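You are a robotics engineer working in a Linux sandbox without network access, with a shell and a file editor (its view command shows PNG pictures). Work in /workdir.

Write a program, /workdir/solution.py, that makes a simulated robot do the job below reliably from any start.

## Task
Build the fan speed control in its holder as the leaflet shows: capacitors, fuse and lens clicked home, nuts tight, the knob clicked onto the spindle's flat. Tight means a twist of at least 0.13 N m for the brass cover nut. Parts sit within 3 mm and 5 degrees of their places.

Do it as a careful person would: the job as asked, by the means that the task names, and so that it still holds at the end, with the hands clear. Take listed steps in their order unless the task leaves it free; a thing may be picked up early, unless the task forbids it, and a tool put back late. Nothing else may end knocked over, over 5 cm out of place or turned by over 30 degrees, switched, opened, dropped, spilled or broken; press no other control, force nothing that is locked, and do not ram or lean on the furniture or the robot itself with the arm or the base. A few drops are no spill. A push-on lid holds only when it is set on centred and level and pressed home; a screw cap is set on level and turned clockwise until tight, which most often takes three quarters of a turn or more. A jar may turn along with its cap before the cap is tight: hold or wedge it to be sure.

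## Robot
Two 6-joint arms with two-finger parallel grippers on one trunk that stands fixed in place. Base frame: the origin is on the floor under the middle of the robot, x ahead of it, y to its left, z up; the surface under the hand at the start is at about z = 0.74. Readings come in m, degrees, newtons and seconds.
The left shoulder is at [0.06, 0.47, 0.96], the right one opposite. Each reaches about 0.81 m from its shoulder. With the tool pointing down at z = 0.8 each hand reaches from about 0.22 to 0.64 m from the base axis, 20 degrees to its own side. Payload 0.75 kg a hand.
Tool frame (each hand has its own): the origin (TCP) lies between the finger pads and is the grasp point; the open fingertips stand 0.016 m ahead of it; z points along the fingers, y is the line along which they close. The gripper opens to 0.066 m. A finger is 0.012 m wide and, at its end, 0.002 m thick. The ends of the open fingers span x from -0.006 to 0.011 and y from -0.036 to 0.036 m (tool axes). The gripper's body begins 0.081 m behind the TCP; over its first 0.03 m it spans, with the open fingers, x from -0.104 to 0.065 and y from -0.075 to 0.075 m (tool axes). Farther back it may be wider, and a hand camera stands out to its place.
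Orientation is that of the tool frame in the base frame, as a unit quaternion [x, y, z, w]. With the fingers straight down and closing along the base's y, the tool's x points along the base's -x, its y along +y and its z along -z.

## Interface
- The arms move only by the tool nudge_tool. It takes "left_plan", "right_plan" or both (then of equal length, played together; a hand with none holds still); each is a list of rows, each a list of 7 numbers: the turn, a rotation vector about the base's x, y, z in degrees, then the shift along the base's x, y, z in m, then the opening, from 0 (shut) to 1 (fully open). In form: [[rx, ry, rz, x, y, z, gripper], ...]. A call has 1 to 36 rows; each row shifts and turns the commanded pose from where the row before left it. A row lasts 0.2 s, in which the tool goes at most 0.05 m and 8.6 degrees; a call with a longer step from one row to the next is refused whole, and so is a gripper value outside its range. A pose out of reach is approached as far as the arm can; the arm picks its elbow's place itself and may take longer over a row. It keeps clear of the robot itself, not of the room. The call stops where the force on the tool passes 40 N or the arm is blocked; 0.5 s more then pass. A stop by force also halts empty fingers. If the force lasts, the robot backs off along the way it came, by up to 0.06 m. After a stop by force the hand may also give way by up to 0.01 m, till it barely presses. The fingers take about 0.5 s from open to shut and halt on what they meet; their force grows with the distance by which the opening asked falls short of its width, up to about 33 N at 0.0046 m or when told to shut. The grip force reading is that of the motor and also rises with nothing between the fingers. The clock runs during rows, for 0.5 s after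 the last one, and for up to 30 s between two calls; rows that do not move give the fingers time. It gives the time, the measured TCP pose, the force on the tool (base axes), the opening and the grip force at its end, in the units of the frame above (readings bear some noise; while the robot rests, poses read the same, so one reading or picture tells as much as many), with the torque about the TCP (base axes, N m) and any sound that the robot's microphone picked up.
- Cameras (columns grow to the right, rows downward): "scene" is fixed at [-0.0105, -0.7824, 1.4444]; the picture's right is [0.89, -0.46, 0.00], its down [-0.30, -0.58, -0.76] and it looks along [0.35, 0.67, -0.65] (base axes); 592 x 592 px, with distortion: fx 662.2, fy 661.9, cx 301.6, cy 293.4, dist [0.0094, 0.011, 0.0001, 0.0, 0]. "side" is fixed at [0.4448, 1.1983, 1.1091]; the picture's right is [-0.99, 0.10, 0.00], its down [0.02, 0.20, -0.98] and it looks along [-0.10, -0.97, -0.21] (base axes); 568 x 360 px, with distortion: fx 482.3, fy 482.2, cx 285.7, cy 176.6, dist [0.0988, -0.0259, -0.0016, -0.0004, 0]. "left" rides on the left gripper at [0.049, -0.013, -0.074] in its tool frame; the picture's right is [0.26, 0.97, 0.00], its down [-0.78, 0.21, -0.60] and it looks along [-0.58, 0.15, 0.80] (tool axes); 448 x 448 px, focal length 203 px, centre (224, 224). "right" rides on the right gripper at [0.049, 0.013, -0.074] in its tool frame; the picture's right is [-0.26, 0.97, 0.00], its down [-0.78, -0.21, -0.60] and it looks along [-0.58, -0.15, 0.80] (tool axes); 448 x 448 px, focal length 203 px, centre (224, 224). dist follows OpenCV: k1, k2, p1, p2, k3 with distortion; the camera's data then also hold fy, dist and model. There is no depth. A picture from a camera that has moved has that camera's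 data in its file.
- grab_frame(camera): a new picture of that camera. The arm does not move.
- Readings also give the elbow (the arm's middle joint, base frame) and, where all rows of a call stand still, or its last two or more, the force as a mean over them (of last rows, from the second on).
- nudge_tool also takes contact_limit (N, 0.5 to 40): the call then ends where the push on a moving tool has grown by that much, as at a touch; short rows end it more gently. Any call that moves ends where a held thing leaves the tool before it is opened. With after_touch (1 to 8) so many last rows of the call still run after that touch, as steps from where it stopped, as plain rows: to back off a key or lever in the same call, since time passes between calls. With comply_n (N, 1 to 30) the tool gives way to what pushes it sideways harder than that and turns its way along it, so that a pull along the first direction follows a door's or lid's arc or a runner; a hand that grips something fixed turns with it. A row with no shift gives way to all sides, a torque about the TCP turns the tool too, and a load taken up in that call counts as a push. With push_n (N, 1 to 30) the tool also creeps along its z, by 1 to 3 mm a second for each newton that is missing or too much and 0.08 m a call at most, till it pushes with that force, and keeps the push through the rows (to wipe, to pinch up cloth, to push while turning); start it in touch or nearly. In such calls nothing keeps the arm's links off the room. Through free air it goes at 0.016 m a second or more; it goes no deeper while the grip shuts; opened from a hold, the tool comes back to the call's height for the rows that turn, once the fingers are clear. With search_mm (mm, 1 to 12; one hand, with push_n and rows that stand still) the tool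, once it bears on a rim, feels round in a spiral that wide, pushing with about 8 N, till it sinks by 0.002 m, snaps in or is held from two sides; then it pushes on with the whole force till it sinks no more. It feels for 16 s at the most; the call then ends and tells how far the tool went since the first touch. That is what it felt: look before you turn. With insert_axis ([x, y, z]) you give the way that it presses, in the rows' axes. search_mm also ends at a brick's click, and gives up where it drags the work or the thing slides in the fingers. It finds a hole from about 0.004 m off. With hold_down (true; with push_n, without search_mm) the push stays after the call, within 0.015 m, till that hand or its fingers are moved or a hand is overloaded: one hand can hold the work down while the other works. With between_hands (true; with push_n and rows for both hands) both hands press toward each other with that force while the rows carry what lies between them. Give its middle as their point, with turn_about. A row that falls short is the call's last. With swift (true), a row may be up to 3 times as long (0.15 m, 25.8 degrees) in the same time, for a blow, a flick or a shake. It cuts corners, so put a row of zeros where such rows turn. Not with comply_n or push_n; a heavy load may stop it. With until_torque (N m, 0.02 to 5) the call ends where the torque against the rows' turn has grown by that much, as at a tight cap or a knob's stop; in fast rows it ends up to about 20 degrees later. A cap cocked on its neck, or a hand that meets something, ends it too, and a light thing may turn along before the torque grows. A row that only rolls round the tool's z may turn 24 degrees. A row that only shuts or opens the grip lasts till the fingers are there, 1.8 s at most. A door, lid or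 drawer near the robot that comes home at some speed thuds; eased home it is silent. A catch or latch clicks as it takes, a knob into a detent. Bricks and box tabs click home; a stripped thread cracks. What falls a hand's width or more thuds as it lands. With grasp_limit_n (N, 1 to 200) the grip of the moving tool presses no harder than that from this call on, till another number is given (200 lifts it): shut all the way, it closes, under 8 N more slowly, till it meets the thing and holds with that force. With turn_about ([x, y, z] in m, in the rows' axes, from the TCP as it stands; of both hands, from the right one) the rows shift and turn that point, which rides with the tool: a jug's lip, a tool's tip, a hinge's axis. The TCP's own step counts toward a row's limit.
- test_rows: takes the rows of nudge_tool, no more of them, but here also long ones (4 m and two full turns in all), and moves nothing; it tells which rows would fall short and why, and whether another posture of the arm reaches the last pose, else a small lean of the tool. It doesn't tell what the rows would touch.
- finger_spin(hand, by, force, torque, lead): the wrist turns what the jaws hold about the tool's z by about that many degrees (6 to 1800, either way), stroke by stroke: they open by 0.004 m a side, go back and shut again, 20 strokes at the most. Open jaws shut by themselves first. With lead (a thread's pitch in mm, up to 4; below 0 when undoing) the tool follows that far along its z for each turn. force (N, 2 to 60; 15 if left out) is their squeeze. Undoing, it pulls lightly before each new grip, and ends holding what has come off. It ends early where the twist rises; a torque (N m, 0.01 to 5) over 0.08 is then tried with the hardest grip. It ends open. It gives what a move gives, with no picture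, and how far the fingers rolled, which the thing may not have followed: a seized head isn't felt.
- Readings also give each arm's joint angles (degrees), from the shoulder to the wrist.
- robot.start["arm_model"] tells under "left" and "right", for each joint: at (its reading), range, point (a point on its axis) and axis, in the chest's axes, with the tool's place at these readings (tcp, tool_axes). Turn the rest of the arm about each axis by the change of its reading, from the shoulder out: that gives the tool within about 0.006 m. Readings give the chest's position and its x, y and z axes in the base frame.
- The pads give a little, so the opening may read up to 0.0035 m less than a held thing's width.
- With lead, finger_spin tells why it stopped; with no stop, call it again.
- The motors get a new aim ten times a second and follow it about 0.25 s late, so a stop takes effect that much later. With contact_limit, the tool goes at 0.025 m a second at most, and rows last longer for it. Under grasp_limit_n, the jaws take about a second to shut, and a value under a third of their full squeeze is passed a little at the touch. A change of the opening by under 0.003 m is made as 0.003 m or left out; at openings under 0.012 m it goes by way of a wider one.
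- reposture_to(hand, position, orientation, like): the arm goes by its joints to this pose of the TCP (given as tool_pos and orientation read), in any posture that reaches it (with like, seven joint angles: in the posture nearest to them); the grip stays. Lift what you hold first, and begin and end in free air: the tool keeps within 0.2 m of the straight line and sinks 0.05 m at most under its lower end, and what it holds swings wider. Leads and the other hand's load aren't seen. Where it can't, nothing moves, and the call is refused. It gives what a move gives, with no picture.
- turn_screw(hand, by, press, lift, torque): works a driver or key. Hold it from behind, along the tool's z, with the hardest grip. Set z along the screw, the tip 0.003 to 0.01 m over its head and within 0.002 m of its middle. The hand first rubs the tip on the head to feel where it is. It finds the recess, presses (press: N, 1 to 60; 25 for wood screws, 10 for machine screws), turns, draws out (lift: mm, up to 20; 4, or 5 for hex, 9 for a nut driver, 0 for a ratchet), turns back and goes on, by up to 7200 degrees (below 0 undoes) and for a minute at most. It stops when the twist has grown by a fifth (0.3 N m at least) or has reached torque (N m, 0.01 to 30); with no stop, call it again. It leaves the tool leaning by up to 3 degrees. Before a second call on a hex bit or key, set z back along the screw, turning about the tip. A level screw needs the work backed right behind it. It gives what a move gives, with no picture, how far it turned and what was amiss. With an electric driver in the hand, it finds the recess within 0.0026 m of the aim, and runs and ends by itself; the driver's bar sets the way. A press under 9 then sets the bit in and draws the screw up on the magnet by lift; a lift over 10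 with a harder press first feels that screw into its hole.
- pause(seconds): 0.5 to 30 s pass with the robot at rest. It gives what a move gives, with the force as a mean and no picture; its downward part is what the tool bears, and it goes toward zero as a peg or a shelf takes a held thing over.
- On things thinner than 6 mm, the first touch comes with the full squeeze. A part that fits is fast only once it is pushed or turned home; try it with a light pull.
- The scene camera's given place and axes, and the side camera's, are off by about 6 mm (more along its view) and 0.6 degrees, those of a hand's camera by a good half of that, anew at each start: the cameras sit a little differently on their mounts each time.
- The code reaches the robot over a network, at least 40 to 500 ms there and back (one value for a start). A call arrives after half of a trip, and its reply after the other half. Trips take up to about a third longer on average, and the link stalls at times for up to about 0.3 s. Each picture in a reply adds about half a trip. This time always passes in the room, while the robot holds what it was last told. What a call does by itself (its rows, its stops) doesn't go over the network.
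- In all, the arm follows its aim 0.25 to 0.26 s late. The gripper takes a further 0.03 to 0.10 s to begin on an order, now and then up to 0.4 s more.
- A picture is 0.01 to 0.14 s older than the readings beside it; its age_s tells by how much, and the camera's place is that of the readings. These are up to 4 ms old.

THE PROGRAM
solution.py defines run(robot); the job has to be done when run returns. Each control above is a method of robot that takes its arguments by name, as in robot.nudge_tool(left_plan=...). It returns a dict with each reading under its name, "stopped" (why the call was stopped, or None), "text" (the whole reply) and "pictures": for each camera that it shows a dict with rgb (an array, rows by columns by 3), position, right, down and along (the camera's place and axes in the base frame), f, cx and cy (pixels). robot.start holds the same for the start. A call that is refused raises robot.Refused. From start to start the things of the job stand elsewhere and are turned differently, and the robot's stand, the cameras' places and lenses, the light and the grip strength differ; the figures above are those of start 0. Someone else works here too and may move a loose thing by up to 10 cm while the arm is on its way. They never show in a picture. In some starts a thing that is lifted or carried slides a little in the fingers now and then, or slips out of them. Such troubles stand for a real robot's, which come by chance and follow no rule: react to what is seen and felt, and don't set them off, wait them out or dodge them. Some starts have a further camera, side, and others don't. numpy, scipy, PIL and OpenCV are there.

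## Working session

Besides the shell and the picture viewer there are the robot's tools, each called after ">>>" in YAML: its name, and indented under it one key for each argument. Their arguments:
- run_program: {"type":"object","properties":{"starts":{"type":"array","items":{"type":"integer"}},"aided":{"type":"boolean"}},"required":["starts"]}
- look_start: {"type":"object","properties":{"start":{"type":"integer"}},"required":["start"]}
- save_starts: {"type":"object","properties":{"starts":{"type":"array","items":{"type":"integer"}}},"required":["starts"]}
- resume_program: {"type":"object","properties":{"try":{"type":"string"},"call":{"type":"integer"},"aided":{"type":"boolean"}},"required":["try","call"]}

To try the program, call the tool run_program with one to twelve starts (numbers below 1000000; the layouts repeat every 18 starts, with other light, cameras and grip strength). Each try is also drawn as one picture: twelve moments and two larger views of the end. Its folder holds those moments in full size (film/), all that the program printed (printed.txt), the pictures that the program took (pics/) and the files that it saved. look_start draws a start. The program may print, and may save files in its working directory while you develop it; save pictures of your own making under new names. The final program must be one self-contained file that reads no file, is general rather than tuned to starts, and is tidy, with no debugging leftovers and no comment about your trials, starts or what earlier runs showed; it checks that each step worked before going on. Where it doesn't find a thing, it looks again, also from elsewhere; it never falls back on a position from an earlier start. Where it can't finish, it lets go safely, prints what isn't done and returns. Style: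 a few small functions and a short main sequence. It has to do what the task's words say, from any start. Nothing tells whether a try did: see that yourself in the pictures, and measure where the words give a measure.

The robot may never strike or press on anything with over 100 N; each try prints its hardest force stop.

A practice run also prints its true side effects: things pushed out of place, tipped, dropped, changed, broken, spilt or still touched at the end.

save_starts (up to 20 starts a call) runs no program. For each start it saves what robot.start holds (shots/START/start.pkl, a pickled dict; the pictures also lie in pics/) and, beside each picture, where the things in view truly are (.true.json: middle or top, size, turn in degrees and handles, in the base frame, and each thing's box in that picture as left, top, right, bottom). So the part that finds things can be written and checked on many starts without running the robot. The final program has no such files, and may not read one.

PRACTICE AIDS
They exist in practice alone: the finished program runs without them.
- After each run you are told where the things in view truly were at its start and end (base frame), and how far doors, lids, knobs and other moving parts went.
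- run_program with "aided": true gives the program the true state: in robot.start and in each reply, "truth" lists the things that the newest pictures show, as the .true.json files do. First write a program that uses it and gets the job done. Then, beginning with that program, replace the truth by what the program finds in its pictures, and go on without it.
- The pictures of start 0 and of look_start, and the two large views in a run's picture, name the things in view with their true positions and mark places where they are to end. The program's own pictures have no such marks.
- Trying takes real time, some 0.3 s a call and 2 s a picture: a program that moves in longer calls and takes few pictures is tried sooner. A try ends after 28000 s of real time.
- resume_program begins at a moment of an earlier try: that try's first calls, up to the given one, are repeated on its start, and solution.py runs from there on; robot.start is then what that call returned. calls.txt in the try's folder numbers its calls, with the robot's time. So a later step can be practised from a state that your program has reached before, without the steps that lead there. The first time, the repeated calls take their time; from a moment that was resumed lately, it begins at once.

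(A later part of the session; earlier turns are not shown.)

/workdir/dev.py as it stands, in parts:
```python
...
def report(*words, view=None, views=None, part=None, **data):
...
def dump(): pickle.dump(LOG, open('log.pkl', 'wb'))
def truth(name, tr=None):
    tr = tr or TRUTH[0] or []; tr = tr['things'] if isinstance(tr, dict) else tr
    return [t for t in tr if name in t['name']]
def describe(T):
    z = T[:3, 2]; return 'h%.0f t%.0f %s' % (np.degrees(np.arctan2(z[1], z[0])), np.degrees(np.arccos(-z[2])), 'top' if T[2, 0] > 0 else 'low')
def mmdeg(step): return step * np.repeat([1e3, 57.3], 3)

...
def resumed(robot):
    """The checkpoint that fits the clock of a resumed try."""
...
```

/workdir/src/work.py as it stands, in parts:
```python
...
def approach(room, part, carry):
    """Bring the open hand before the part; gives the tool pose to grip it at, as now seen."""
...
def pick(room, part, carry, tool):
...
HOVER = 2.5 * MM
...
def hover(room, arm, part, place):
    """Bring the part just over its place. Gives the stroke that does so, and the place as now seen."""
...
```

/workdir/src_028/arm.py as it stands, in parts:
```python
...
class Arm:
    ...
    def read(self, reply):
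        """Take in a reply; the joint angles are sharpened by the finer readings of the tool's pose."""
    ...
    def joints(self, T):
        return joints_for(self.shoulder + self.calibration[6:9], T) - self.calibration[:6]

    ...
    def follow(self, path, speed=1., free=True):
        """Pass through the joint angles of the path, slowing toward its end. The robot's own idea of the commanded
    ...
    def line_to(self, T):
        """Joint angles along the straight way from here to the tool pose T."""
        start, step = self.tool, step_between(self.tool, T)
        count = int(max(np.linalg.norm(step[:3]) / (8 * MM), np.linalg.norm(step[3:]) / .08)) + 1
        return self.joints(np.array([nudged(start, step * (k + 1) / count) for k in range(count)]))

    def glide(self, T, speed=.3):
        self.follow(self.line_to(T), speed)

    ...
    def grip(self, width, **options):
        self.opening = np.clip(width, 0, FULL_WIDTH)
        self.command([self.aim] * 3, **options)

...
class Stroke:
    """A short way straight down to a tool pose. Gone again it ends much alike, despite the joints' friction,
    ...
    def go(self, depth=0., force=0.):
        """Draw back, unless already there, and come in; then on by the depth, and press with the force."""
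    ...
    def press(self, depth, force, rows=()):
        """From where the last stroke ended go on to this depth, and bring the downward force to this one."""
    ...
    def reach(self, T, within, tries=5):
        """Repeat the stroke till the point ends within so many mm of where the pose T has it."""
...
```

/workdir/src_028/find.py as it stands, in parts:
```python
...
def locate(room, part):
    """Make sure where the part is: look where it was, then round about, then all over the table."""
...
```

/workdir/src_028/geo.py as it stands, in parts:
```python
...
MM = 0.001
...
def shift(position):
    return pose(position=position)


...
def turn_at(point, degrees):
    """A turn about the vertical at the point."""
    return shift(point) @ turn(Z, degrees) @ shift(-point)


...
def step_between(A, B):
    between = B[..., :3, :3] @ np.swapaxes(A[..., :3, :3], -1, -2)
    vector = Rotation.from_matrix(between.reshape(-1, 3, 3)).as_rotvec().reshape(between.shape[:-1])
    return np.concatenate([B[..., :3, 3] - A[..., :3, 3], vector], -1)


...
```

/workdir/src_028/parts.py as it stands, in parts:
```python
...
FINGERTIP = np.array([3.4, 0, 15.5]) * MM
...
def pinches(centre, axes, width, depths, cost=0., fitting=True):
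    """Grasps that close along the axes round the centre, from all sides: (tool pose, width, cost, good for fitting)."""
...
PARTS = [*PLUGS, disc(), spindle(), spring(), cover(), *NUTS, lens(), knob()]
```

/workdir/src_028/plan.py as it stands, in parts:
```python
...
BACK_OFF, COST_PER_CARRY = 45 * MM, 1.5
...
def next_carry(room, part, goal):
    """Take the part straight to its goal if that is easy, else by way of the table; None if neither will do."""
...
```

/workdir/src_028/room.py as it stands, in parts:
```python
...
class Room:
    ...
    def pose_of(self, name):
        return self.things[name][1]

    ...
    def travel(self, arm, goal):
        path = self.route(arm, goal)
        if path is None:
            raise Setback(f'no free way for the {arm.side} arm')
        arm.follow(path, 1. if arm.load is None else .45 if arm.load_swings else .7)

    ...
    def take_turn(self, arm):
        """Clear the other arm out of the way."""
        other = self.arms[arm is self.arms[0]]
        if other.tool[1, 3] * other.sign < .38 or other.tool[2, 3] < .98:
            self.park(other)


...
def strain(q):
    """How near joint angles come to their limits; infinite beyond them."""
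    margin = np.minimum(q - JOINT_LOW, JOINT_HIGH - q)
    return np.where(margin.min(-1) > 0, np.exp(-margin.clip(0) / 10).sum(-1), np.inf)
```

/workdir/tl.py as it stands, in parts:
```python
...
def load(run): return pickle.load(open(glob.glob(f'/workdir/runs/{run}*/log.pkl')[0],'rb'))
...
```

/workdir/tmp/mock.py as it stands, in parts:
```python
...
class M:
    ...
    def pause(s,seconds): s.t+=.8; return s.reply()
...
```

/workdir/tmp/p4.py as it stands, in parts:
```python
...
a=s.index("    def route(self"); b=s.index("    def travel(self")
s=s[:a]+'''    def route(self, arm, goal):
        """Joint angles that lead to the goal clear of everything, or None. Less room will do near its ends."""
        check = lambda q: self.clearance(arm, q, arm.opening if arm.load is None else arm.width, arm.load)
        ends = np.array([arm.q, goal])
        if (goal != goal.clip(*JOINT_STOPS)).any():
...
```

```bash
cd /workdir; cat dev.py; cat x_knob.py
```

```text
import pickle, time, traceback, re, os
np.set_printoptions(suppress=True, linewidth=200, precision=2)
LOG = []
QUIET = {'sight', 'survey', 'close', 'mount'}
NV = [0]
def _vd(view):
    if not hasattr(view, 'file'):
        NV[0] += 1; view.file = os.path.abspath('v%d.png' % NV[0]); cv2.imwrite(view.file, view.picture['rgb'], [cv2.IMWRITE_PNG_COMPRESSION, 1])
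    return dict(pic={k: v for k, v in view.picture.items() if k != 'rgb'}, file=view.file, camera=view.camera, colour=view.table_colour, hand=view.hand, truth=view.truth)
class Abort(Exception): pass
COUNT = {}
def report(*words, view=None, views=None, part=None, **data):
    if words[0] not in QUIET: print('%5.0f' % CLOCK[0], *[round(float(w), 2) if isinstance(w, (float, np.floating)) else w for w in words], flush=True)
    if words[0] in ('SETBACK', 'carry', 'aside'):
        key = (words[0], len(ROOM[0].fitted)); COUNT[key] = COUNT.get(key, 0) + 1
        if COUNT[key] > (7 if words[0] == 'carry' else 3) or CLOCK[0] > 6000: raise Abort(key)
    if view is not None or data or views or words[0] == 'SETBACK':
        entry = dict(kind='report', new=1, tag=words[0], words=words, t=CLOCK[0], **data)
        if view is not None: entry.update(_vd(view))
        if views: entry.update(views=[_vd(v) for v in views])
        if ROOM: entry.update(things={n: T for n, (s, T) in ROOM[0].things.items()})
        if part: entry.update(part=part.name)
        LOG.append(entry)
CLOCK, TRUTH, ROOM, REPLY = [0.], [None], [], [None]
MOUNT0 = {}
_View_init, _look, _read, _Arm_init, _Room_init = View.__init__, Arm.look, Arm.read, Arm.__init__, Room.__init__
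def _vi(self, picture, *a):
    _View_init(self, picture, *a); self.picture = picture
View.__init__ = _vi
def _ri(self, robot):
    _Room_init(self, robot); ROOM[:] = [self]
Room.__init__ = _ri
_KEYS = set()
class _Spy:
    def __init__(s, robot): s._r = robot
    def __getattr__(s, n):
        f = getattr(s._r, n)
        if not callable(f) or isinstance(f, type): return f
        def g(**k):
            r = f(**k); NCALL[0] += 1; CLOCK[0] = r.get('clock', CLOCK[0]) or CLOCK[0]; TRUTH[0] = r.get('truth') or TRUTH[0]; REPLY[0] = r
            for key in set(r) - _KEYS:
                if len(_KEYS) > 15 and not re.search('mean force|joints allow|taken|heard', key): print('   new key', key, str(r[key])[:200] if key not in ('truth', 'pictures') else '')
            _KEYS.update(r)
            heard = [l for l in r['text'].split('\n') if re.search('sound|heard|click|thud|crack', l.lower())]
            if heard: print('%5.0f' % CLOCK[0], 'SOUND', heard)
            if r.get('stopped'): print('%5.0f' % CLOCK[0], 'STOPPED', r['stopped'])
            return r
        return g
def _ai(self, robot, side):
    _Arm_init(self, _Spy(robot), side); MOUNT0[side] = self.mount; TRUTH[0] = robot.start.get('truth')
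Arm.__init__ = _ai
def _lk(self):
    v = _look(self); v.hand = dict(side=self.side, tool=self.tool, width=self.width, q=self.q); v.truth = TRUTH[0]; return v
Arm.look = _lk
def _rd(self, reply):
    _read(self, reply)
    if hasattr(self, 'mount'): LOG.append(dict(kind='move', h=self.side, q=self.q, aim=self.aim, T=self.tool, F=self.force, M=self.torque, w=self.width, t=CLOCK[0]))
Arm.read = _rd
_command = Arm.command
def _cm(self, aims, **o):
    _command(self, aims, **o); LOG[-1].update(aim=self.aim, sent=True, load=self.load is not None)
Arm.command = _cm
def dump(): pickle.dump(LOG, open('log.pkl', 'wb'))
def truth(name, tr=None):
    tr = tr or TRUTH[0] or []; tr = tr['things'] if isinstance(tr, dict) else tr
    return [t for t in tr if name in t['name']]
def describe(T):
    z = T[:3, 2]; return 'h%.0f t%.0f %s' % (np.degrees(np.arctan2(z[1], z[0])), np.degrees(np.arccos(-z[2])), 'top' if T[2, 0] > 0 else 'low')
def mmdeg(step): return step * np.repeat([1e3, 57.3], 3)

NCALL = [0]
def checkpoint(room, *tag):
    shapes = {n: s.corners for n, (s, T) in room.things.items() if n == 'table'}
    arms = [{k: v for k, v in vars(a).items() if k not in ('robot', 'load')} for a in room.arms]
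    loads = [a.load and ([p.name for p in PARTS if p.shape is a.load[0]][0], a.load[1]) for a in room.arms]
    extra = {k: v for k, v in vars(room).items() if k not in ('arms', 'things')}
    pickle.dump(dict(n=NCALL[0], clock=CLOCK[0], poses={n: T for n, (s, T) in room.things.items()}, shapes=shapes, arms=arms, loads=loads, extra=extra, tag=tag), open(f'ck{NCALL[0]}.pkl', 'wb'))
    print('%5.0f' % CLOCK[0], 'CK', NCALL[0], *tag, flush=True)
def restore(robot, path):
    d = pickle.load(open(path, 'rb')); room = Room.__new__(Room); ROOM[:] = [room]
    shapes = dict(base=FIXTURE, tray=TRAY, leaflet=LEAFLET, wall=WALL, stand=STAND, table=Shape([Solid(d['shapes']['table'] / MM, TABLE, 999)]), **{p.name: p.shape for p in PARTS})
    room.things = {n: (shapes[n], T) for n, T in d['poses'].items()}; room.screwed = set(); room.failed_grasps = {p.name: [] for p in PARTS}; vars(room).update(d['extra']); room.arms = []; room.screwed = room.screwed if isinstance(room.screwed, dict) else {n: 2300 for n in room.screwed}
    for state, load in zip(d['arms'], d['loads']):
        a = Arm.__new__(Arm); vars(a).update(state); a.robot = _Spy(robot); a.load = load and (shapes[load[0]], load[1]); room.arms.append(a)
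    NCALL[0], CLOCK[0] = d['n'], d['clock']
    return room, d['tag']
def resumed(robot):
    """The checkpoint that fits the clock of a resumed try."""
    import glob
    clock = robot.start.get('clock') or 0
    if clock < 1: return None
    for path in sorted(glob.glob('/workdir/runs/*/ck*.pkl'), reverse=True):
        d = pickle.load(open(path, 'rb'))
        if abs(d['clock'] - clock) < 1.5 and d['shapes']:
            print('resumed', path); return restore(robot, path)
    raise SystemExit('no checkpoint at %s' % clock)
TN={'blue capacitor':'blue film','yellow capacitor':'yellow film','red capacitor':'red film','contact disc':'disc','cover':'cream','near nut':'nut','far nut':'nut'}
def truth_of(part, T):
    t = min(truth(TN.get(part.name, part.name)), key=lambda t: np.linalg.norm(t['centre'] - T[:3, 3]), default=None)
    return t and (t['centre'], t['yaw'], t['tilt'])
_run, _Room = run, Room
def run(robot):
    global Room, get_to_know
    t0 = time.time(); got = resumed(robot)
    if got: Room, get_to_know = (lambda robot: got[0]), (lambda room: True)
    try: _run(robot)
    except Abort as a: print('ABORT', a)
    except Exception: traceback.print_exc(file=__import__('sys').stdout)
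    finally:
        dump(); print('real', time.time() - t0, 'cpu', time.process_time())
    print(' ' * 2500)

def tell(room, arm, tag):
    out = []
    for cam in (arm.side, 'side', 'scene'):
        try: arm.robot.grab_frame(camera=cam)
        except Exception: continue
        out.append((cam, [(t['name'][:5], t['centre'], t['yaw']) for t in truth('spindle') + truth('knob')]))
    report('TELL', tag, out)
def swing(arm, foot, angle):
    start = arm.tool
    arm.follow(arm.joints(shift(foot) @ turn(Z, np.linspace(0, angle, 6)[1:]) @ shift(-foot) @ start), .4, free=False)
def run(robot):
    room, tag = resumed(robot)
    try:
        room.fitted.add('far nut'); part = PARTS[-1]
        locate(room, part)
        carry = next_carry(room, part, room.pose_of('base') @ part.place); arm = carry.arm
        pick(room, part, carry, approach(room, part, carry))
        yaw = 0
        for on, to in ((0, 15), (0, 0), (0, -15), (0, None)):
            stroke, home = hover(room, arm, part, part.place @ turn(Z, on))
            tell(room, arm, 'hover')
            stroke.go(HOVER + 2.5 * MM, 2.5); stroke.press(10 * MM, 2.5)
            off = lambda: mmdeg(step_between(home, arm.tool @ arm.load[1]))
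            report('partly', off()); tell(room, arm, 'partly')
            if to is None: break
            swing(arm, home[:3, 3], to); report('swung', off()); tell(room, arm, 'swung')
            arm.glide(shift(30 * MM * Z) @ arm.tool, .2); tell(room, arm, 'lifted')
        push_in(part, stroke, lambda: (arm.tool @ arm.load[1])[2, 3] - home[2, 3], part.entry, True)
        report('pushed', arm.clicked, off()); tell(room, arm, 'pushed')
        swing(arm, home[:3, 3], 20); report('swung', off()); tell(room, arm, 'swung')
        let_go(room, arm, part); tell(room, arm, 'free')
    except Exception: traceback.print_exc(file=__import__('sys').stdout)
    dump()
```

```bash
cd /workdir; cat > tmp/sy.py <<'EOF'
import pickle,sys,glob
for run in sys.argv[1:]:
    L=pickle.load(open(f'runs/{run}/log.pkl','rb'))
    out=[];last=None
    for e in L:
        if e['kind']!='report': continue
        vs=e.get('views') or ([e] if 'truth' in e else [])
        for v in vs:
            tr=v.get('truth') or []
            tr=tr['things'] if isinstance(tr,dict) else tr
            s=[t for t in tr if 'spindle' in t['name']]
            if s and abs(s[0]['centre'][2]-.791)<.004:
                y=s[0]['yaw']
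                if y!=last: out.append(f"{e['t']:.0f}:{e['tag']}/{e.get('part','')}={y:.0f}")
                last=y
    print(run,' '.join(out)); print()
EOF
python tmp/sy.py 028_start36 028_start39 028_start40 028_start44 028_start45 028_start46 028_start48 028_start49 028_start51 028_start52
```

```text
028_start36 1320:assembly/=-84 1403:assembly/=-83 2096:nut/near nut=-82 2131:nut/near nut=-83 2240:nut/near nut=-82 2554:nut/far nut=-81 2692:nut/far nut=-82 2732:nut/far nut=-81 2795:nut/far nut=-82 2828:nut/far nut=-81 2857:nut/far nut=-82 2961:inspect/knob=-81 3007:assembly/=-70 3012:assembly/=-84 3013:assembly/=-85 3016:assembly/=-84 3029:assembly/=-85 3031:assembly/=-82

028_start39 1198:assembly/=-90 1683:nut/near nut=-91 1699:nut/near nut=-90 1912:nut/near nut=-91 2015:inspect/far nut=-90 2243:nut/far nut=-91 2405:nut/far nut=-90 2552:nut/far nut=-91 2731:assembly/=-92 2745:assembly/=-91

028_start40 1150:assembly/=-91 1333:inspect/cover=-101 1366:load/cover=-102 1800:nut/near nut=-103 1826:nut/near nut=-102 1894:nut/near nut=-104 2145:nut/far nut=-103 2162:nut/far nut=-104 2179:nut/far nut=-103 2196:nut/far nut=-104 2213:nut/far nut=-103 2230:nut/far nut=-104 2264:nut/far nut=-103 2298:nut/far nut=-104 2365:nut/far nut=-105 2461:nut/far nut=-104 2493:nut/far nut=-105 2638:inspect/knob=-104 2703:assembly/=-103 2705:assembly/=-92 2707:assembly/=-89 2711:assembly/=-90 2715:assembly/=-92 2728:assembly/=-93

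028_start44 1100:assembly/=-88 1192:assembly/=-87 1462:assembly/=-88 1514:nut/near nut=-87 1739:nut/near nut=-88 1826:nut/near nut=-87 2022:nut/far nut=-88 2226:nut/far nut=-89 2344:nut/far nut=-88 2527:assembly/=-85 2531:assembly/=-87 2533:assembly/=-91 2533:assembly/=-90 2548:assembly/=-91

028_start45 1204:assembly/=-89 1860:nut/near nut=-90 1879:nut/near nut=-89 1992:nut/near nut=-90 2030:nut/near nut=-89 2710:nut/far nut=-90 2727:nut/far nut=-89 2744:nut/far nut=-90 2795:nut/far nut=-89 2896:nut/far nut=-90 3028:nut/far nut=-89 3057:nut/far nut=-90 3442:assembly/=-88 3447:assembly/=-90 3454:assembly/=-89 3470:assembly/=-90

028_start46 921:assembly/=-90 1016:assembly/=-89 1309:nut/near nut=-90 1826:nut/far nut=-89 1843:nut/far nut=-90 2142:nut/far nut=-91 2409:assembly/=-88 2411:assembly/=-87 2417:assembly/=-88 2420:assembly/=-89 2434:assembly/=-90 2436:assembly/=-88

028_start48 1295:assembly/=-91 1402:assembly/=-92 1656:assembly/=-93 1705:nut/near nut=-92 1722:nut/near nut=-93 1740:nut/near nut=-92 1900:nut/near nut=-93 1954:nut/near nut=-94 2125:nut/near nut=-95 2289:nut/far nut=-94 2760:nut/far nut=-95 3376:nut/far nut=-93 3409:nut/far nut=-94 3692:nut/far nut=-93 3726:nut/far nut=-92 3768:inspect/far nut=-93 3806:nut/far nut=-92 3849:nut/far nut=-93 3907:nut/far nut=-92 4036:nut/far nut=-91 4193:nut/far nut=-90 4316:nut/far nut=-91 4357:nut/far nut=-90 4384:nut/far nut=-91 4470:nut/far nut=-92 4491:nut/far nut=-91 4515:nut/far nut=-92

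028_start49 1360:assembly/=-92 1507:load/spring=-91 1610:assembly/=-92 2270:nut/near nut=-93 2473:assembly/=-92 2556:nut/far nut=-93 2572:nut/far nut=-92 2648:nut/far nut=-91 2799:nut/far nut=-90 2826:nut/far nut=-91 2835:nut/far nut=-90 2919:nut/far nut=-89 2976:nut/far nut=-88 2986:nut/far nut=-89 3075:nut/far nut=-88 3143:nut/far nut=-87 3340:nut/far nut=-88 3665:assembly/=-90 3671:assembly/=-100 3672:assembly/=-107 3675:assembly/=-102 3690:assembly/=-101

028_start51 967:assembly/=-89 1066:assembly/=-90 1206:assembly/=-91 1625:nut/near nut=-90 1641:nut/near nut=-91 1705:nut/near nut=-92 1963:nut/far nut=-91 2292:nut/far nut=-92 2392:nut/far nut=-91 2606:assembly/=-90 2608:assembly/=-89 2612:assembly/=-94 2615:assembly/=-96 2627:assembly/=-95

028_start52 1218:assembly/=-90 1313:assembly/=-92 1722:nut/near nut=-93 1739:nut/near nut=-92 1774:nut/near nut=-93 1792:nut/near nut=-92 1828:nut/near nut=-93 2504:nut/far nut=-94 2536:nut/far nut=-93 2550:nut/far nut=-94 2952:nut/far nut=-95 3066:nut/far nut=-96 3111:nut/far nut=-95 3212:nut/far nut=-94 3706:nut/far nut=-96 3760:inspect/far nut=-95 3979:nut/far nut=-94 4138:nut/far nut=-93 4161:nut/far nut=-94 4180:nut/far nut=-93 4316:nut/far nut=-94 4385:nut/far nut=-93 4559:nut/far nut=-94 4582:nut/far nut=-93
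```

```bash
cd /workdir; cat > tmp/sf.py <<'EOF'
import pickle,sys,glob,cv2,numpy as np
tiles=[]
for run in sys.argv[1:]:
    L=pickle.load(open(f'runs/{run}/log.pkl','rb'))
    for e in L:
        if e['kind']!='report': continue
        if not((e['tag']=='placed' and e.get('part') in('spindle','cover')) or (e['tag']=='inspect' and e.get('part')=='spindle')): continue
        for v in e['views']:
            B=e['things']['base']; T=e['T']
            p=(T@np.array([0,0,.052,1]))[:3] if e['part']=='spindle' else (T@np.array([0,-.038,.053,1]))[:3]
            C=v['camera']; q=C[:3,:3].T@(p-C[:3,3]); f=v['pic']['f']
            u,w=f*q[0]/q[2]+v['pic']['cx'],f*q[1]/q[2]+v['pic']['cy']
            if q[2]>.125 or not(30<u<418 and 30<w<418): continue
            im=cv2.imread(v['file'])[...,::-1]
            t=cv2.resize(im[int(w)-28:int(w)+28,int(u)-28:int(u)+28],(224,224),interpolation=cv2.INTER_CUBIC).copy()
            d=C[:3,3]-p
            cv2.putText(t,f"{run[-2:]} {e['tag'][:2]} az{np.degrees(np.arctan2(d[1],d[0])):.0f} {q[2]*1e3:.0f}",(2,14),0,.5,(0,0,255),1)
            tiles.append(t)
tiles=tiles[:24]
while len(tiles)%6: tiles.append(0*tiles[0])
cv2.imwrite('tmp/a.png',np.vstack([np.hstack(tiles[k:k+6]) for k in range(0,len(tiles),6)]))
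EOF
python tmp/sf.py 028_start36 028_start39 028_start40 028_start44 028_start45 028_start46 028_start49; ls start0/pics; grep -o '"name": "[^"]*spindle[^}]*}' start0/pics/000_scene.true.json | head -2
```

```text
000_left.json
000_left.png
000_right.json
000_right.png
000_scene.json
000_scene.png
000_side.json
000_side.pnggrep: start0/pics/000_scene.true.json: No such file or directory
```

View /workdir/tmp/a.png

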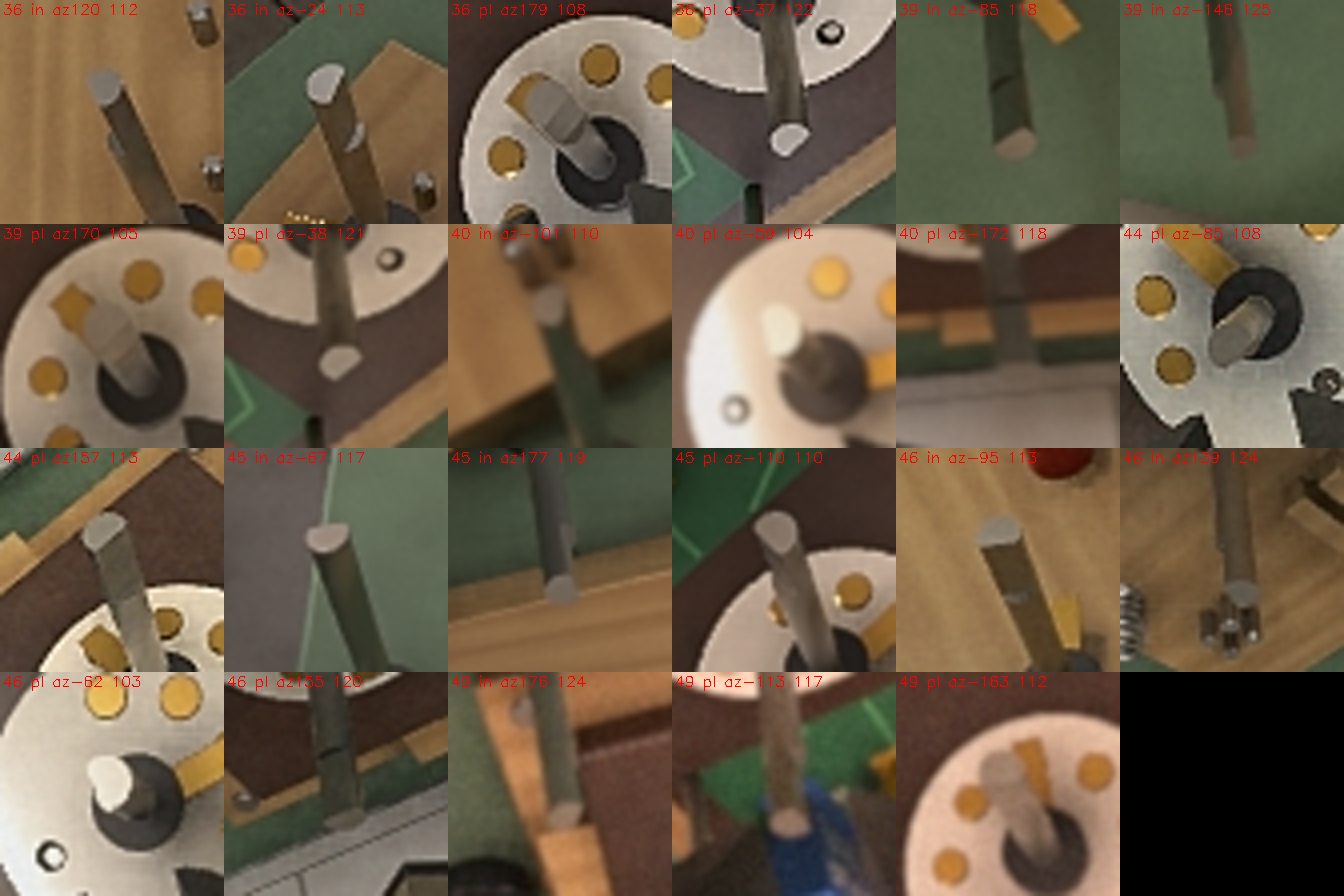

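```bash
cd /workdir; cat > x_flat.py <<'EOF'

def tell(room, arm, *tag):
    arm.robot.grab_frame(camera=arm.side)
    report('TELL', *tag, [(t['name'][:5], t['centre'], t['yaw']) for t in truth('spindle') + truth('knob')], round(arm.width * 1e3, 1), arm.force)
def run(robot):
    room, tag = resumed(robot)
    try:
        room.fitted.add('far nut'); part = PARTS[5]
        home = room.pose_of('base') @ part.place
        tools = home @ np.array([row[0] for row in pinches((.7, 0, 54), [X], 4.4, (4.5,))])
        tools = tools[tools[:, 2, 2] < -.6]
        cost, arm, tool = min(((strain(arm.joints(T)) + 3 * (1 + T[2, 2]), arm, T) for arm in room.arms for T in tools), key=lambda o: o[0])
        report('tool', cost, arm.side, describe(tool))
        room.take_turn(arm); arm.opening = 16 * MM
        room.travel(arm, arm.joints(tool @ shift(-BACK_OFF * Z)))
        foot = home[:3, 3]
        tell(room, arm, 'start')
        for delta, mode in ((15, 'plain'), (0, 'plain'), (-15, 'light'), (0, 'light')):
            T = turn_at(foot, delta) @ tool
            Stroke(arm, T, FINGERTIP).reach(T, (1, 1, 1.5))
            report('at', delta, mode, mmdeg(step_between(tool, arm.tool)))
            for k in range(3):
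                arm.grip(0, grasp_limit_n=200 if mode == 'plain' else 8)
                tell(room, arm, 'shut')
                if k == 2:
                    arm.robot.pause(seconds=4); tell(room, arm, 'waited')
                arm.grip(16 * MM)
                tell(room, arm, 'open')
            arm.glide(shift(12 * MM * Z) @ arm.tool)
        arm.grip(17 * MM, grasp_limit_n=200)
        arm.glide(arm.tool @ shift(-BACK_OFF * Z), .25)
        part = PARTS[-1]
        locate(room, part)
        carry = next_carry(room, part, room.pose_of('base') @ part.place); arm = carry.arm
        pick(room, part, carry, approach(room, part, carry))
        stroke, home = hover(room, arm, part, part.place)
        off = lambda: mmdeg(step_between(home, arm.tool @ arm.load[1]))
        tell(room, arm, 'hover')
        stroke.go(HOVER + 2.5 * MM, 2.5); stroke.press(8 * MM, 2.5)
        report('partly', off()); tell(room, arm, 'partly')
        start, foot = arm.tool, (arm.tool @ arm.load[1])[:3, 3]
        for side in (0, 3, 6, -3):
            for angle in (14, 0, -14, 0):
                T = shift(side * MM * X) @ turn_at(foot, angle) @ start
                arm.follow(arm.line_to(T), .3, free=False)
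                tell(room, arm, 'side', side, angle, off())
    except Exception: traceback.print_exc(file=__import__('sys').stdout)
    dump()
EOF
./mk dev.py x_flat.py; grep -n "CK" runs/019_start2/printed.txt | tail -5
```

```text
2167 solution.py
610: 3622 CK 1377 setback
613: 3642 CK 1384 on far nut
648: 3998 CK 1560 done far nut
669: 4088 CK 1592 done lens
693: 4183 CK 1626 done knob
```

>>> resume_program:
  try: "019_start2"
  call: 1028
  aided: true

```text
start 2: the program ran to its end; ended at 2826 s after 1 calls; force stops 0; side effects: none; picture: runs/029_start2/film.png
truly, at the start (base frame, m): white contact disc middle [0.401, -0.059, 0.744], turned -154.0 degrees; wiper spindle middle [0.398, -0.123, 0.769], turned 37.0 degrees; pressure spring middle [0.503, -0.377, 0.748], turned 73.0 degrees; cream cover middle [0.516, 0.289, 0.763], turned -93.0 degrees; red film capacitor middle [0.374, 0.15, 0.745], turned -137.0 degrees; yellow film capacitor middle [0.436, -0.388, 0.746], turned 21.0 degrees; blue film capacitor middle [0.356, -0.34, 0.747], turned 91.0 degrees; porcelain fuse carrier middle [0.5, -0.14, 0.758], turned -153.0 degrees; brass cover nut middle [0.425, 0.01, 0.749], turned 41.0 degrees; brass cover nut middle [0.58, -0.123, 0.749], turned -22.0 degrees; red lamp lens middle [0.404, -0.236, 0.747], turned -100.0 degrees; black pointer knob middle [0.571, -0.377, 0.749], turned 36.0 degrees; speed control base middle [0.515, 0.03, 0.779], turned -90.0 degrees; speed control parts board middle [0.49, -0.235, 0.751], turned -90.0 degrees; speed control leaflet middle [0.671, 0.03, 0.887], turned -90.0 degrees
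truly, at the end (base frame, m): white contact disc middle [0.514, -0.008, 0.764], turned -90.0 degrees; wiper spindle middle [0.522, -0.007, 0.791], turned -86.0 degrees; pressure spring middle [0.515, -0.008, 0.786], turned -2.0 degrees; cream cover middle [0.514, 0.031, 0.783], turned -90.0 degrees; red film capacitor middle [0.486, 0.073, 0.773], turned 90.0 degrees; yellow film capacitor middle [0.514, 0.073, 0.775], turned -90.0 degrees; blue film capacitor middle [0.543, 0.073, 0.776], turned 90.0 degrees; porcelain fuse carrier middle [0.515, 0.101, 0.775], turned 90.0 degrees; brass cover nut middle [0.559, 0.038, 0.815], turned -100.0 degrees; brass cover nut middle [0.471, 0.039, 0.81], turned 170.0 degrees; red lamp lens middle [0.404, -0.236, 0.747], turned -100.0 degrees; black pointer knob middle [0.571, -0.377, 0.749], turned 36.0 degrees; speed control base middle [0.515, 0.03, 0.779], turned -90.0 degrees; speed control leaflet middle [0.675, 0.03, 0.887], turned -89.0 degrees; speed control parts board middle [0.489, -0.235, 0.751], turned -90.0 degrees
resumed /workdir/runs/028_start48/ck1016.pkl
 2825 tool 0.76 right h90 t30 top
Traceback (most recent call last):
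  File "solution.py", line 2134, in run
    room.travel(arm, arm.joints(tool @ shift(-BACK_OFF * Z)))
    ~~~~~~~~~~~^^^^^^^^^^^^^^^^^^^^^^^^^^^^^^^^^^^^^^^^^^^^^^
  File "solution.py", line 947, in travel
    arm.follow(path, 1. if arm.load is None else .45 if arm.load_swings else .7)
    ~~~~~~~~~~^^^^^^^^^^^^^^^^^^^^^^^^^^^^^^^^^^^^^^^^^^^^^^^^^^^^^^^^^^^^^^^^^^
  File "solution.py", line 747, in follow
    self.command([*aims, aims[-1]])
    ~~~~~~~~~~~~^^^^^^^^^^^^^^^^^^^
  File "solution.py", line 2069, in _cm
    _command(self, aims, **o); LOG[-1].update(aim=self.aim, sent=True, load=self.load is not None)
    ~~~~~~~~^^^^^^^^^^^^^^^^^
  File "solution.py", line 729, in command
    raise Setback(f'the {self.side} arm met with trouble: {self.trouble}')
<run_path>.Setback: the right arm met with trouble: right hand out of reach, approached as far as the arm can
```

```bash
cd /workdir; python - <<'EOF'
s=open('dev.py').read()
s=s.replace("if abs(d['clock'] - clock) < 1.5 and d['shapes']:","if abs(d['clock'] - clock) < 1.5 and d['shapes'] and all(np.abs(np.abs(np.array(robot.start[a['side'] + '_joint angles'])[[0, 1, 3, 4, 5, 6]]) - np.abs(a['q'])).max() < 1.5 for a in d['arms']):")
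open('dev.py','w').write(s)
EOF
./mk dev.py x_flat.py
```

```text
2167 solution.py
```

>>> resume_program:
  try: "019_start2"
  call: 1028
  aided: true

```text
start 2: the program ran to its end; ended at 3098 s after 140 calls; force stops 0; side effects: rg knob is still touched; picture: runs/030_start2/film.png
truly, at the start (base frame, m): white contact disc middle [0.401, -0.059, 0.744], turned -154.0 degrees; wiper spindle middle [0.398, -0.123, 0.769], turned 37.0 degrees; pressure spring middle [0.503, -0.377, 0.748], turned 73.0 degrees; cream cover middle [0.516, 0.289, 0.763], turned -93.0 degrees; red film capacitor middle [0.374, 0.15, 0.745], turned -137.0 degrees; yellow film capacitor middle [0.436, -0.388, 0.746], turned 21.0 degrees; blue film capacitor middle [0.356, -0.34, 0.747], turned 91.0 degrees; porcelain fuse carrier middle [0.5, -0.14, 0.758], turned -153.0 degrees; brass cover nut middle [0.425, 0.01, 0.749], turned 41.0 degrees; brass cover nut middle [0.58, -0.123, 0.749], turned -22.0 degrees; red lamp lens middle [0.404, -0.236, 0.747], turned -100.0 degrees; black pointer knob middle [0.571, -0.377, 0.749], turned 36.0 degrees; speed control base middle [0.515, 0.03, 0.779], turned -90.0 degrees; speed control parts board middle [0.49, -0.235, 0.751], turned -90.0 degrees; speed control leaflet middle [0.671, 0.03, 0.887], turned -90.0 degrees
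truly, at the end (base frame, m): wiper spindle middle [0.521, -0.008, 0.791], turned -92.0 degrees; cream cover middle [0.514, 0.03, 0.783], turned -90.0 degrees; brass cover nut middle [0.559, 0.038, 0.815], turned -100.0 degrees; brass cover nut middle [0.471, 0.038, 0.81], turned 175.0 degrees; red lamp lens middle [0.404, -0.236, 0.747], turned -100.0 degrees; black pointer knob middle [0.512, -0.007, 0.823], turned -94.0 degrees; speed control base middle [0.515, 0.03, 0.779], turned -90.0 degrees; speed control leaflet middle [0.675, 0.03, 0.887], turned -89.0 degrees; speed control parts board middle [0.489, -0.235, 0.751], turned -90.0 degrees
.38 -0.36  8.01 -0.17 -0.73 -1.17] [('wiper', [0.523, -0.006, 0.791], -82.0), ('black', [0.515, -0.007, 0.822], -94.0)] 30.3 [ -8.6 -11.7   1.6]
 3054 TELL side 0 -14 [  0.11  -0.5    8.63  -0.22  -0.59 -15.18] [('wiper', [0.523, -0.007, 0.791], -91.0), ('black', [0.515, -0.007, 0.823], -108.0)] 30.3 [ -7.7 -11.7   1.6]
 3057 TELL side 0 0 [-1.44 -1.45 11.02 -0.03 -0.45 -1.04] [('wiper', [0.522, -0.008, 0.791], -92.0), ('black', [0.514, -0.008, 0.826], -94.0)] 30.3 [-2.9 -2.6 -2.1]
 3061 TELL side 3 14 [-0.04 -1.38  8.77 -0.01 -0.34 13.16] [('wiper', [0.523, -0.008, 0.791], -92.0), ('black', [0.516, -0.008, 0.823], -80.0)] 30.3 [ 2.2  2.3 -2. ]
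 3064 TELL side 3 0 [ 0.85  0.63  8.01 -0.16 -0.6  -0.81] [('wiper', [0.523, -0.007, 0.791], -93.0), ('black', [0.517, -0.006, 0.822], -94.0)] 30.3 [ -8.5 -11.1   0.5]
 3067 TELL side 3 -14 [  0.5    1.02   5.03  -0.31  -0.61 -15.21] [('wiper', [0.523, -0.008, 0.791], -98.0), ('black', [0.516, -0.006, 0.82], -108.0)] 30.3 [4.4 7.6 4.1]
 3071 TELL side 3 0 [ 0.62  0.39  8.3  -0.21 -0.35 -1.02] [('wiper', [0.523, -0.008, 0.791], -98.0), ('black', [0.516, -0.006, 0.823], -94.0)] 30.3 [ 6.1  7.  -2.8]
 3074 TELL side 6 14 [ 0.77  1.19  8.98  0.03 -0.05 13.27] [('wiper', [0.523, -0.006, 0.791], -89.0), ('black', [0.516, -0.005, 0.824], -80.0)] 30.3 [5.7 8.9 0.5]
 3077 TELL side 6 0 [ 0.93  1.24  8.4  -0.39 -0.55 -0.96] [('wiper', [0.523, -0.006, 0.791], -89.0), ('black', [0.516, -0.005, 0.823], -94.0)] 30.3 [-11.  -13.3   1.9]
 3081 TELL side 6 -14 [  0.48   1.28   7.42  -0.62  -0.23 -14.8 ] [('wiper', [0.523, -0.007, 0.791], -98.0), ('black', [0.516, -0.005, 0.822], -108.0)] 30.3 [-3.  -2.5  2.5]
 3084 TELL side 6 0 [ 0.58  1.47  7.29 -0.37 -0.1  -1.16] [('wiper', [0.523, -0.007, 0.791], -97.0), ('black', [0.516, -0.005, 0.822], -94.0)] 30.3 [ 7.7 11.4 -1. ]
 3088 TELL side -3 14 [-4.01 -1.8   9.24  0.02 -0.55 12.94] [('wiper', [0.521, -0.008, 0.791], -95.0), ('black', [0.512, -0.008, 0.823], -80.0)] 30.3 [ 2.4  1.7 -3.7]
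 3091 TELL side -3 0 [-3.66 -1.52  7.9  -0.31 -0.46 -0.91] [('wiper', [0.521, -0.009, 0.791], -94.0), ('black', [0.512, -0.008, 0.822], -94.0)] 30.3 [ -7.2 -11.2   0.6]
 3094 TELL side -3 -14 [ -2.22  -0.53   9.27   0.22  -1.04 -15.15] [('wiper', [0.521, -0.008, 0.791], -94.0), ('black', [0.513, -0.007, 0.823], -108.0)] 30.3 [2.  2.7 0.8]
 3097 TELL side -3 0 [-3.62 -0.39  8.73 -0.07 -0.57 -1.15] [('wiper', [0.521, -0.008, 0.791], -92.0), ('black', [0.512, -0.007, 0.823], -94.0)] 30.3 [ 5.7  6.9 -2.6]
```

```bash
cd /workdir; ./w 030_start2 0 9999 200
```

```text
resumed /workdir/runs/027_start2/ck1028.pkl
 2824 tool 0.82 right h91 t30 top
 2831 TELL start [('wiper', [0.522, -0.007, 0.791], -86.0), ('black', [0.571, -0.377, 0.749], 36.0)] 16.3 [-7.7 -5.6 0.5]
 2842 at 15 plain [ 2.9 0.6 -0.7 -0.18 -0.2 14.89]
 2843 TELL shut [('wiper', [0.522, -0.007, 0.791], -86.0), ('black', [0.571, -0.377, 0.749], 36.0)] 4.8 [-10.6 -8. 1.7]
 2846 TELL open [('wiper', [0.522, -0.007, 0.791], -86.0), ('black', [0.571, -0.377, 0.749], 36.0)] 15.5 [-1.1 -1.2 0.3]
 2847 TELL shut [('wiper', [0.521, -0.006, 0.791], -78.0), ('black', [0.571, -0.377, 0.749], 36.0)] 3.3 [-9.8 -7.9 -1.1]
 2850 TELL open [('wiper', [0.521, -0.006, 0.791], -77.0), ('black', [0.571, -0.377, 0.749], 36.0)] 16.3 [10.4 7.7 1.6]
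 2851 TELL shut [('wiper', [0.522, -0.006, 0.791], -78.0), ('black', [0.571, -0.377, 0.749], 36.0)] 4.4 [10. 7.6 1.1]
 2856 TELL waited [('wiper', [0.521, -0.006, 0.791], -79.0), ('black', [0.571, -0.377, 0.749], 36.0)] 4.4 [10. 7.6 1.1]
 2859 TELL open [('wiper', [0.521, -0.006, 0.791], -75.0), ('black', [0.571, -0.377, 0.749], 36.0)] 16.3 [5. 3.8 0.5]
 2874 at 0 plain [-0.03 0.46 -0.2 -0.4 -0.61 0.08]
 2875 TELL shut [('wiper', [0.522, -0.005, 0.791], -75.0), ('black', [0.571, -0.377, 0.749], 36.0)] 4.8 [4.8 2.5 4.8]
 2878 TELL open [('wiper', [0.522, -0.005, 0.791], -75.0), ('black', [0.571, -0.377, 0.749], 36.0)] 15.9 [-4.2 -3.3 -0.4]
 2879 TELL shut [('wiper', [0.522, -0.005, 0.791], -75.0), ('black', [0.571, -0.377, 0.749], 36.0)] 4.8 [-2.6 -2. 0.1]
 2881 TELL open [('wiper', [0.522, -0.005, 0.791], -75.0), ('black', [0.571, -0.377, 0.749], 36.0)] 15.9 [-1.7 -0.8 -0.8]
 2883 TELL shut [('wiper', [0.522, -0.005, 0.791], -75.0), ('black', [0.571, -0.377, 0.749], 36.0)] 4.8 [-1.7 -1.4 0.2]
 2888 TELL waited [('wiper', [0.522, -0.005, 0.791], -75.0), ('black', [0.571, -0.377, 0.749], 36.0)] 4.8 [-1.7 -1.4 0.2]
 2890 TELL open [('wiper', [0.522, -0.005, 0.791], -75.0), ('black', [0.571, -0.377, 0.749], 36.0)] 15.9 [1.6 1.9 0.7]
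 2901 at -15 light [ -2.07 -0.29 -0.74 -0.24 -0.69 -15.34]
 2903 TELL shut [('wiper', [0.522, -0.004, 0.791], -75.0), ('black', [0.571, -0.377, 0.749], 36.0)] 5.2 [-0.1 0.6 2.8]
 2905 TELL open [('wiper', [0.522, -0.005, 0.791], -75.0), ('black', [0.571, -0.377, 0.749], 36.0)] 16.3 [ 0.3 0.4 -0.2]
 2908 TELL shut [('wiper', [0.522, -0.005, 0.791], -75.0), ('black', [0.571, -0.377, 0.749], 36.0)] 5.2 [-1.7 -2. 0.1]
 2910 TELL open [('wiper', [0.522, -0.005, 0.791], -75.0), ('black', [0.571, -0.377, 0.749], 36.0)] 16.3 [2.9 3. 0.3]
 2912 TELL shut [('wiper', [0.522, -0.005, 0.791], -75.0), ('black', [0.571, -0.377, 0.749], 36.0)] 5.2 [-1.4 -2.1 -0.2]
 2917 TELL waited [('wiper', [0.522, -0.005, 0.791], -75.0), ('black', [0.571, -0.377, 0.749], 36.0)] 5.2 [-1.4 -2.1 -0.2]
 2919 TELL open [('wiper', [0.522, -0.005, 0.791], -75.0), ('black', [0.571, -0.377, 0.749], 36.0)] 16.3 [2.8 1.6 0.1]
 2939 at 0 light [ 0.55 -0.72 -0.7 -0.27 0.13 0.2 ]
 2942 TELL shut [('wiper', [0.523, -0.006, 0.791], -81.0), ('black', [0.571, -0.377, 0.749], 36.0)] 5.2 [-6.9 -3.4 3.6]
 2944 TELL open [('wiper', [0.523, -0.006, 0.791], -81.0), ('black', [0.571, -0.377, 0.749], 36.0)] 16.3 [-6.3 -4.3 -0.2]
 2947 TELL shut [('wiper', [0.522, -0.005, 0.791], -73.0), ('black', [0.571, -0.377, 0.749], 36.0)] 5.2 [-0.4 -0.7 0.4]
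 2949 TELL open [('wiper', [0.523, -0.005, 0.791], -73.0), ('black', [0.571, -0.377, 0.749], 36.0)] 16.3 [-4.2 -3.6 0.7]
 2951 TELL shut [('wiper', [0.523, -0.005, 0.791], -73.0), ('black', [0.571, -0.377, 0.749], 36.0)] 5.2 [ 1.9 1.1 -0.2]
 2956 TELL waited [('wiper', [0.523, -0.005, 0.791], -73.0), ('black', [0.571, -0.377, 0.749], 36.0)] 5.2 [ 1.9 1.1 -0.2]
 2958 TELL open [('wiper', [0.523, -0.005, 0.791], -73.0), ('black', [0.571, -0.377, 0.749], 36.0)] 16.3 [0.8 0.8 0.1]
 2977 inspect knob 3 0.6 0.49
 2988 approach knob 0.7 [-0.15 -0.03 -0.43 0. -0.01 -0.2 ]
 3009 gripped 30.3 31.4
 3011 load knob 1 [0.49 0.7 0.73] [-0.29 -0.49 -0.16 -0.49 0. 0.32]
 3027 load knob 1 [0.35 0.61 0.62] [-0.58 0.4 -0.32 0.15 -0. 0.52]
 3036 load knob 0 [0.66 0.66 0.67] [-0. 0. -0. 0. 0. 0.]
 3036 TELL hover [('wiper', [0.523, -0.005, 0.791], -73.0), ('black', [0.516, -0.008, 0.829], -93.0)] 30.3 [0.6 0.4 2.6]
 3044 partly [ 0.07 -0.81 8.63 -0.25 -0.51 -0.24]
 3044 TELL partly [('wiper', [0.523, -0.005, 0.791], -74.0), ('black', [0.515, -0.007, 0.823], -93.0)] 30.3 [-4.6 -4.6 5. ]
 3047 TELL side 0 14 [-0.97 0.08 7.98 0.13 -0.55 13.13] [('wiper', [0.522, -0.005, 0.791], -75.0), ('black', [0.515, -0.007, 0.823], -80.0)] 30.3 [ 9.3 10.6 -2.9]
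 3050 TELL side 0 0 [-0.38 -0.36 8.01 -0.17 -0.73 -1.17] [('wiper', [0.523, -0.006, 0.791], -82.0), ('black', [0.515, -0.007, 0.822], -94.0)] 30.3 [ -8.6 -11.7 1.6]
 3054 TELL side 0 -14 [ 0.11 -0.5 8.63 -0.22 -0.59 -15.18] [('wiper', [0.523, -0.007, 0.791], -91.0), ('black', [0.515, -0.007, 0.823], -108.0)] 30.3 [ -7.7 -11.7 1.6]
 3057 TELL side 0 0 [-1.44 -1.45 11.02 -0.03 -0.45 -1.04] [('wiper', [0.522, -0.008, 0.791], -92.0), ('black', [0.514, -0.008, 0.826], -94.0)] 30.3 [-2.9 -2.6 -2.1]
 3061 TELL side 3 14 [-0.04 -1.38 8.77 -0.01 -0.34 13.16] [('wiper', [0.523, -0.008, 0.791], -92.0), ('black', [0.516, -0.008, 0.823], -80.0)] 30.3 [ 2.2 2.3 -2. ]
 3064 TELL side 3 0 [ 0.85 0.63 8.01 -0.16 -0.6 -0.81] [('wiper', [0.523, -0.007, 0.791], -93.0), ('black', [0.517, -0.006, 0.822], -94.0)] 30.3 [ -8.5 -11.1 0.5]
 3067 TELL side 3 -14 [ 0.5 1.02 5.03 -0.31 -0.61 -15.21] [('wiper', [0.523, -0.008, 0.791], -98.0), ('black', [0.516, -0.006, 0.82], -108.0)] 30.3 [4.4 7.6 4.1]
 3071 TELL side 3 0 [ 0.62 0.39 8.3 -0.21 -0.35 -1.02] [('wiper', [0.523, -0.008, 0.791], -98.0), ('black', [0.516, -0.006, 0.823], -94.0)] 30.3 [ 6.1 7. -2.8]
 3074 TELL side 6 14 [ 0.77 1.19 8.98 0.03 -0.05 13.27] [('wiper', [0.523, -0.006, 0.791], -89.0), ('black', [0.516, -0.005, 0.824], -80.0)] 30.3 [5.7 8.9 0.5]
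 3077 TELL side 6 0 [ 0.93 1.24 8.4 -0.39 -0.55 -0.96] [('wiper', [0.523, -0.006, 0.791], -89.0), ('black', [0.516, -0.005, 0.823], -94.0)] 30.3 [-11. -13.3 1.9]
 3081 TELL side 6 -14 [ 0.48 1.28 7.42 -0.62 -0.23 -14.8 ] [('wiper', [0.523, -0.007, 0.791], -98.0), ('black', [0.516, -0.005, 0.822], -108.0)] 30.3 [-3. -2.5 2.5]
 3084 TELL side 6 0 [ 0.58 1.47 7.29 -0.37 -0.1 -1.16] [('wiper', [0.523, -0.007, 0.791], -97.0), ('black', [0.516, -0.005, 0.822], -94.0)] 30.3 [ 7.7 11.4 -1. ]
 3088 TELL side -3 14 [-4.01 -1.8 9.24 0.02 -0.55 12.94] [('wiper', [0.521, -0.008, 0.791], -95.0), ('black', [0.512, -0.008, 0.823], -80.0)] 30.3 [ 2.4 1.7 -3.7]
 3091 TELL side -3 0 [-3.66 -1.52 7.9 -0.31 -0.46 -0.91] [('wiper', [0.521, -0.009, 0.791], -94.0), ('black', [0.512, -0.008, 0.822], -94.0)] 30.3 [ -7.2 -11.2 0.6]
 3094 TELL side -3 -14 [ -2.22 -0.53 9.27 0.22 -1.04 -15.15] [('wiper', [0.521, -0.008, 0.791], -94.0), ('black', [0.513, -0.007, 0.823], -108.0)] 30.3 [2. 2.7 0.8]
 3097 TELL side -3 0 [-3.62 -0.39 8.73 -0.07 -0.57 -1.15] [('wiper', [0.521, -0.008, 0.791], -92.0), ('black', [0.512, -0.007, 0.823], -94.0)] 30.3 [ 5.7 6.9 -2.6]
```

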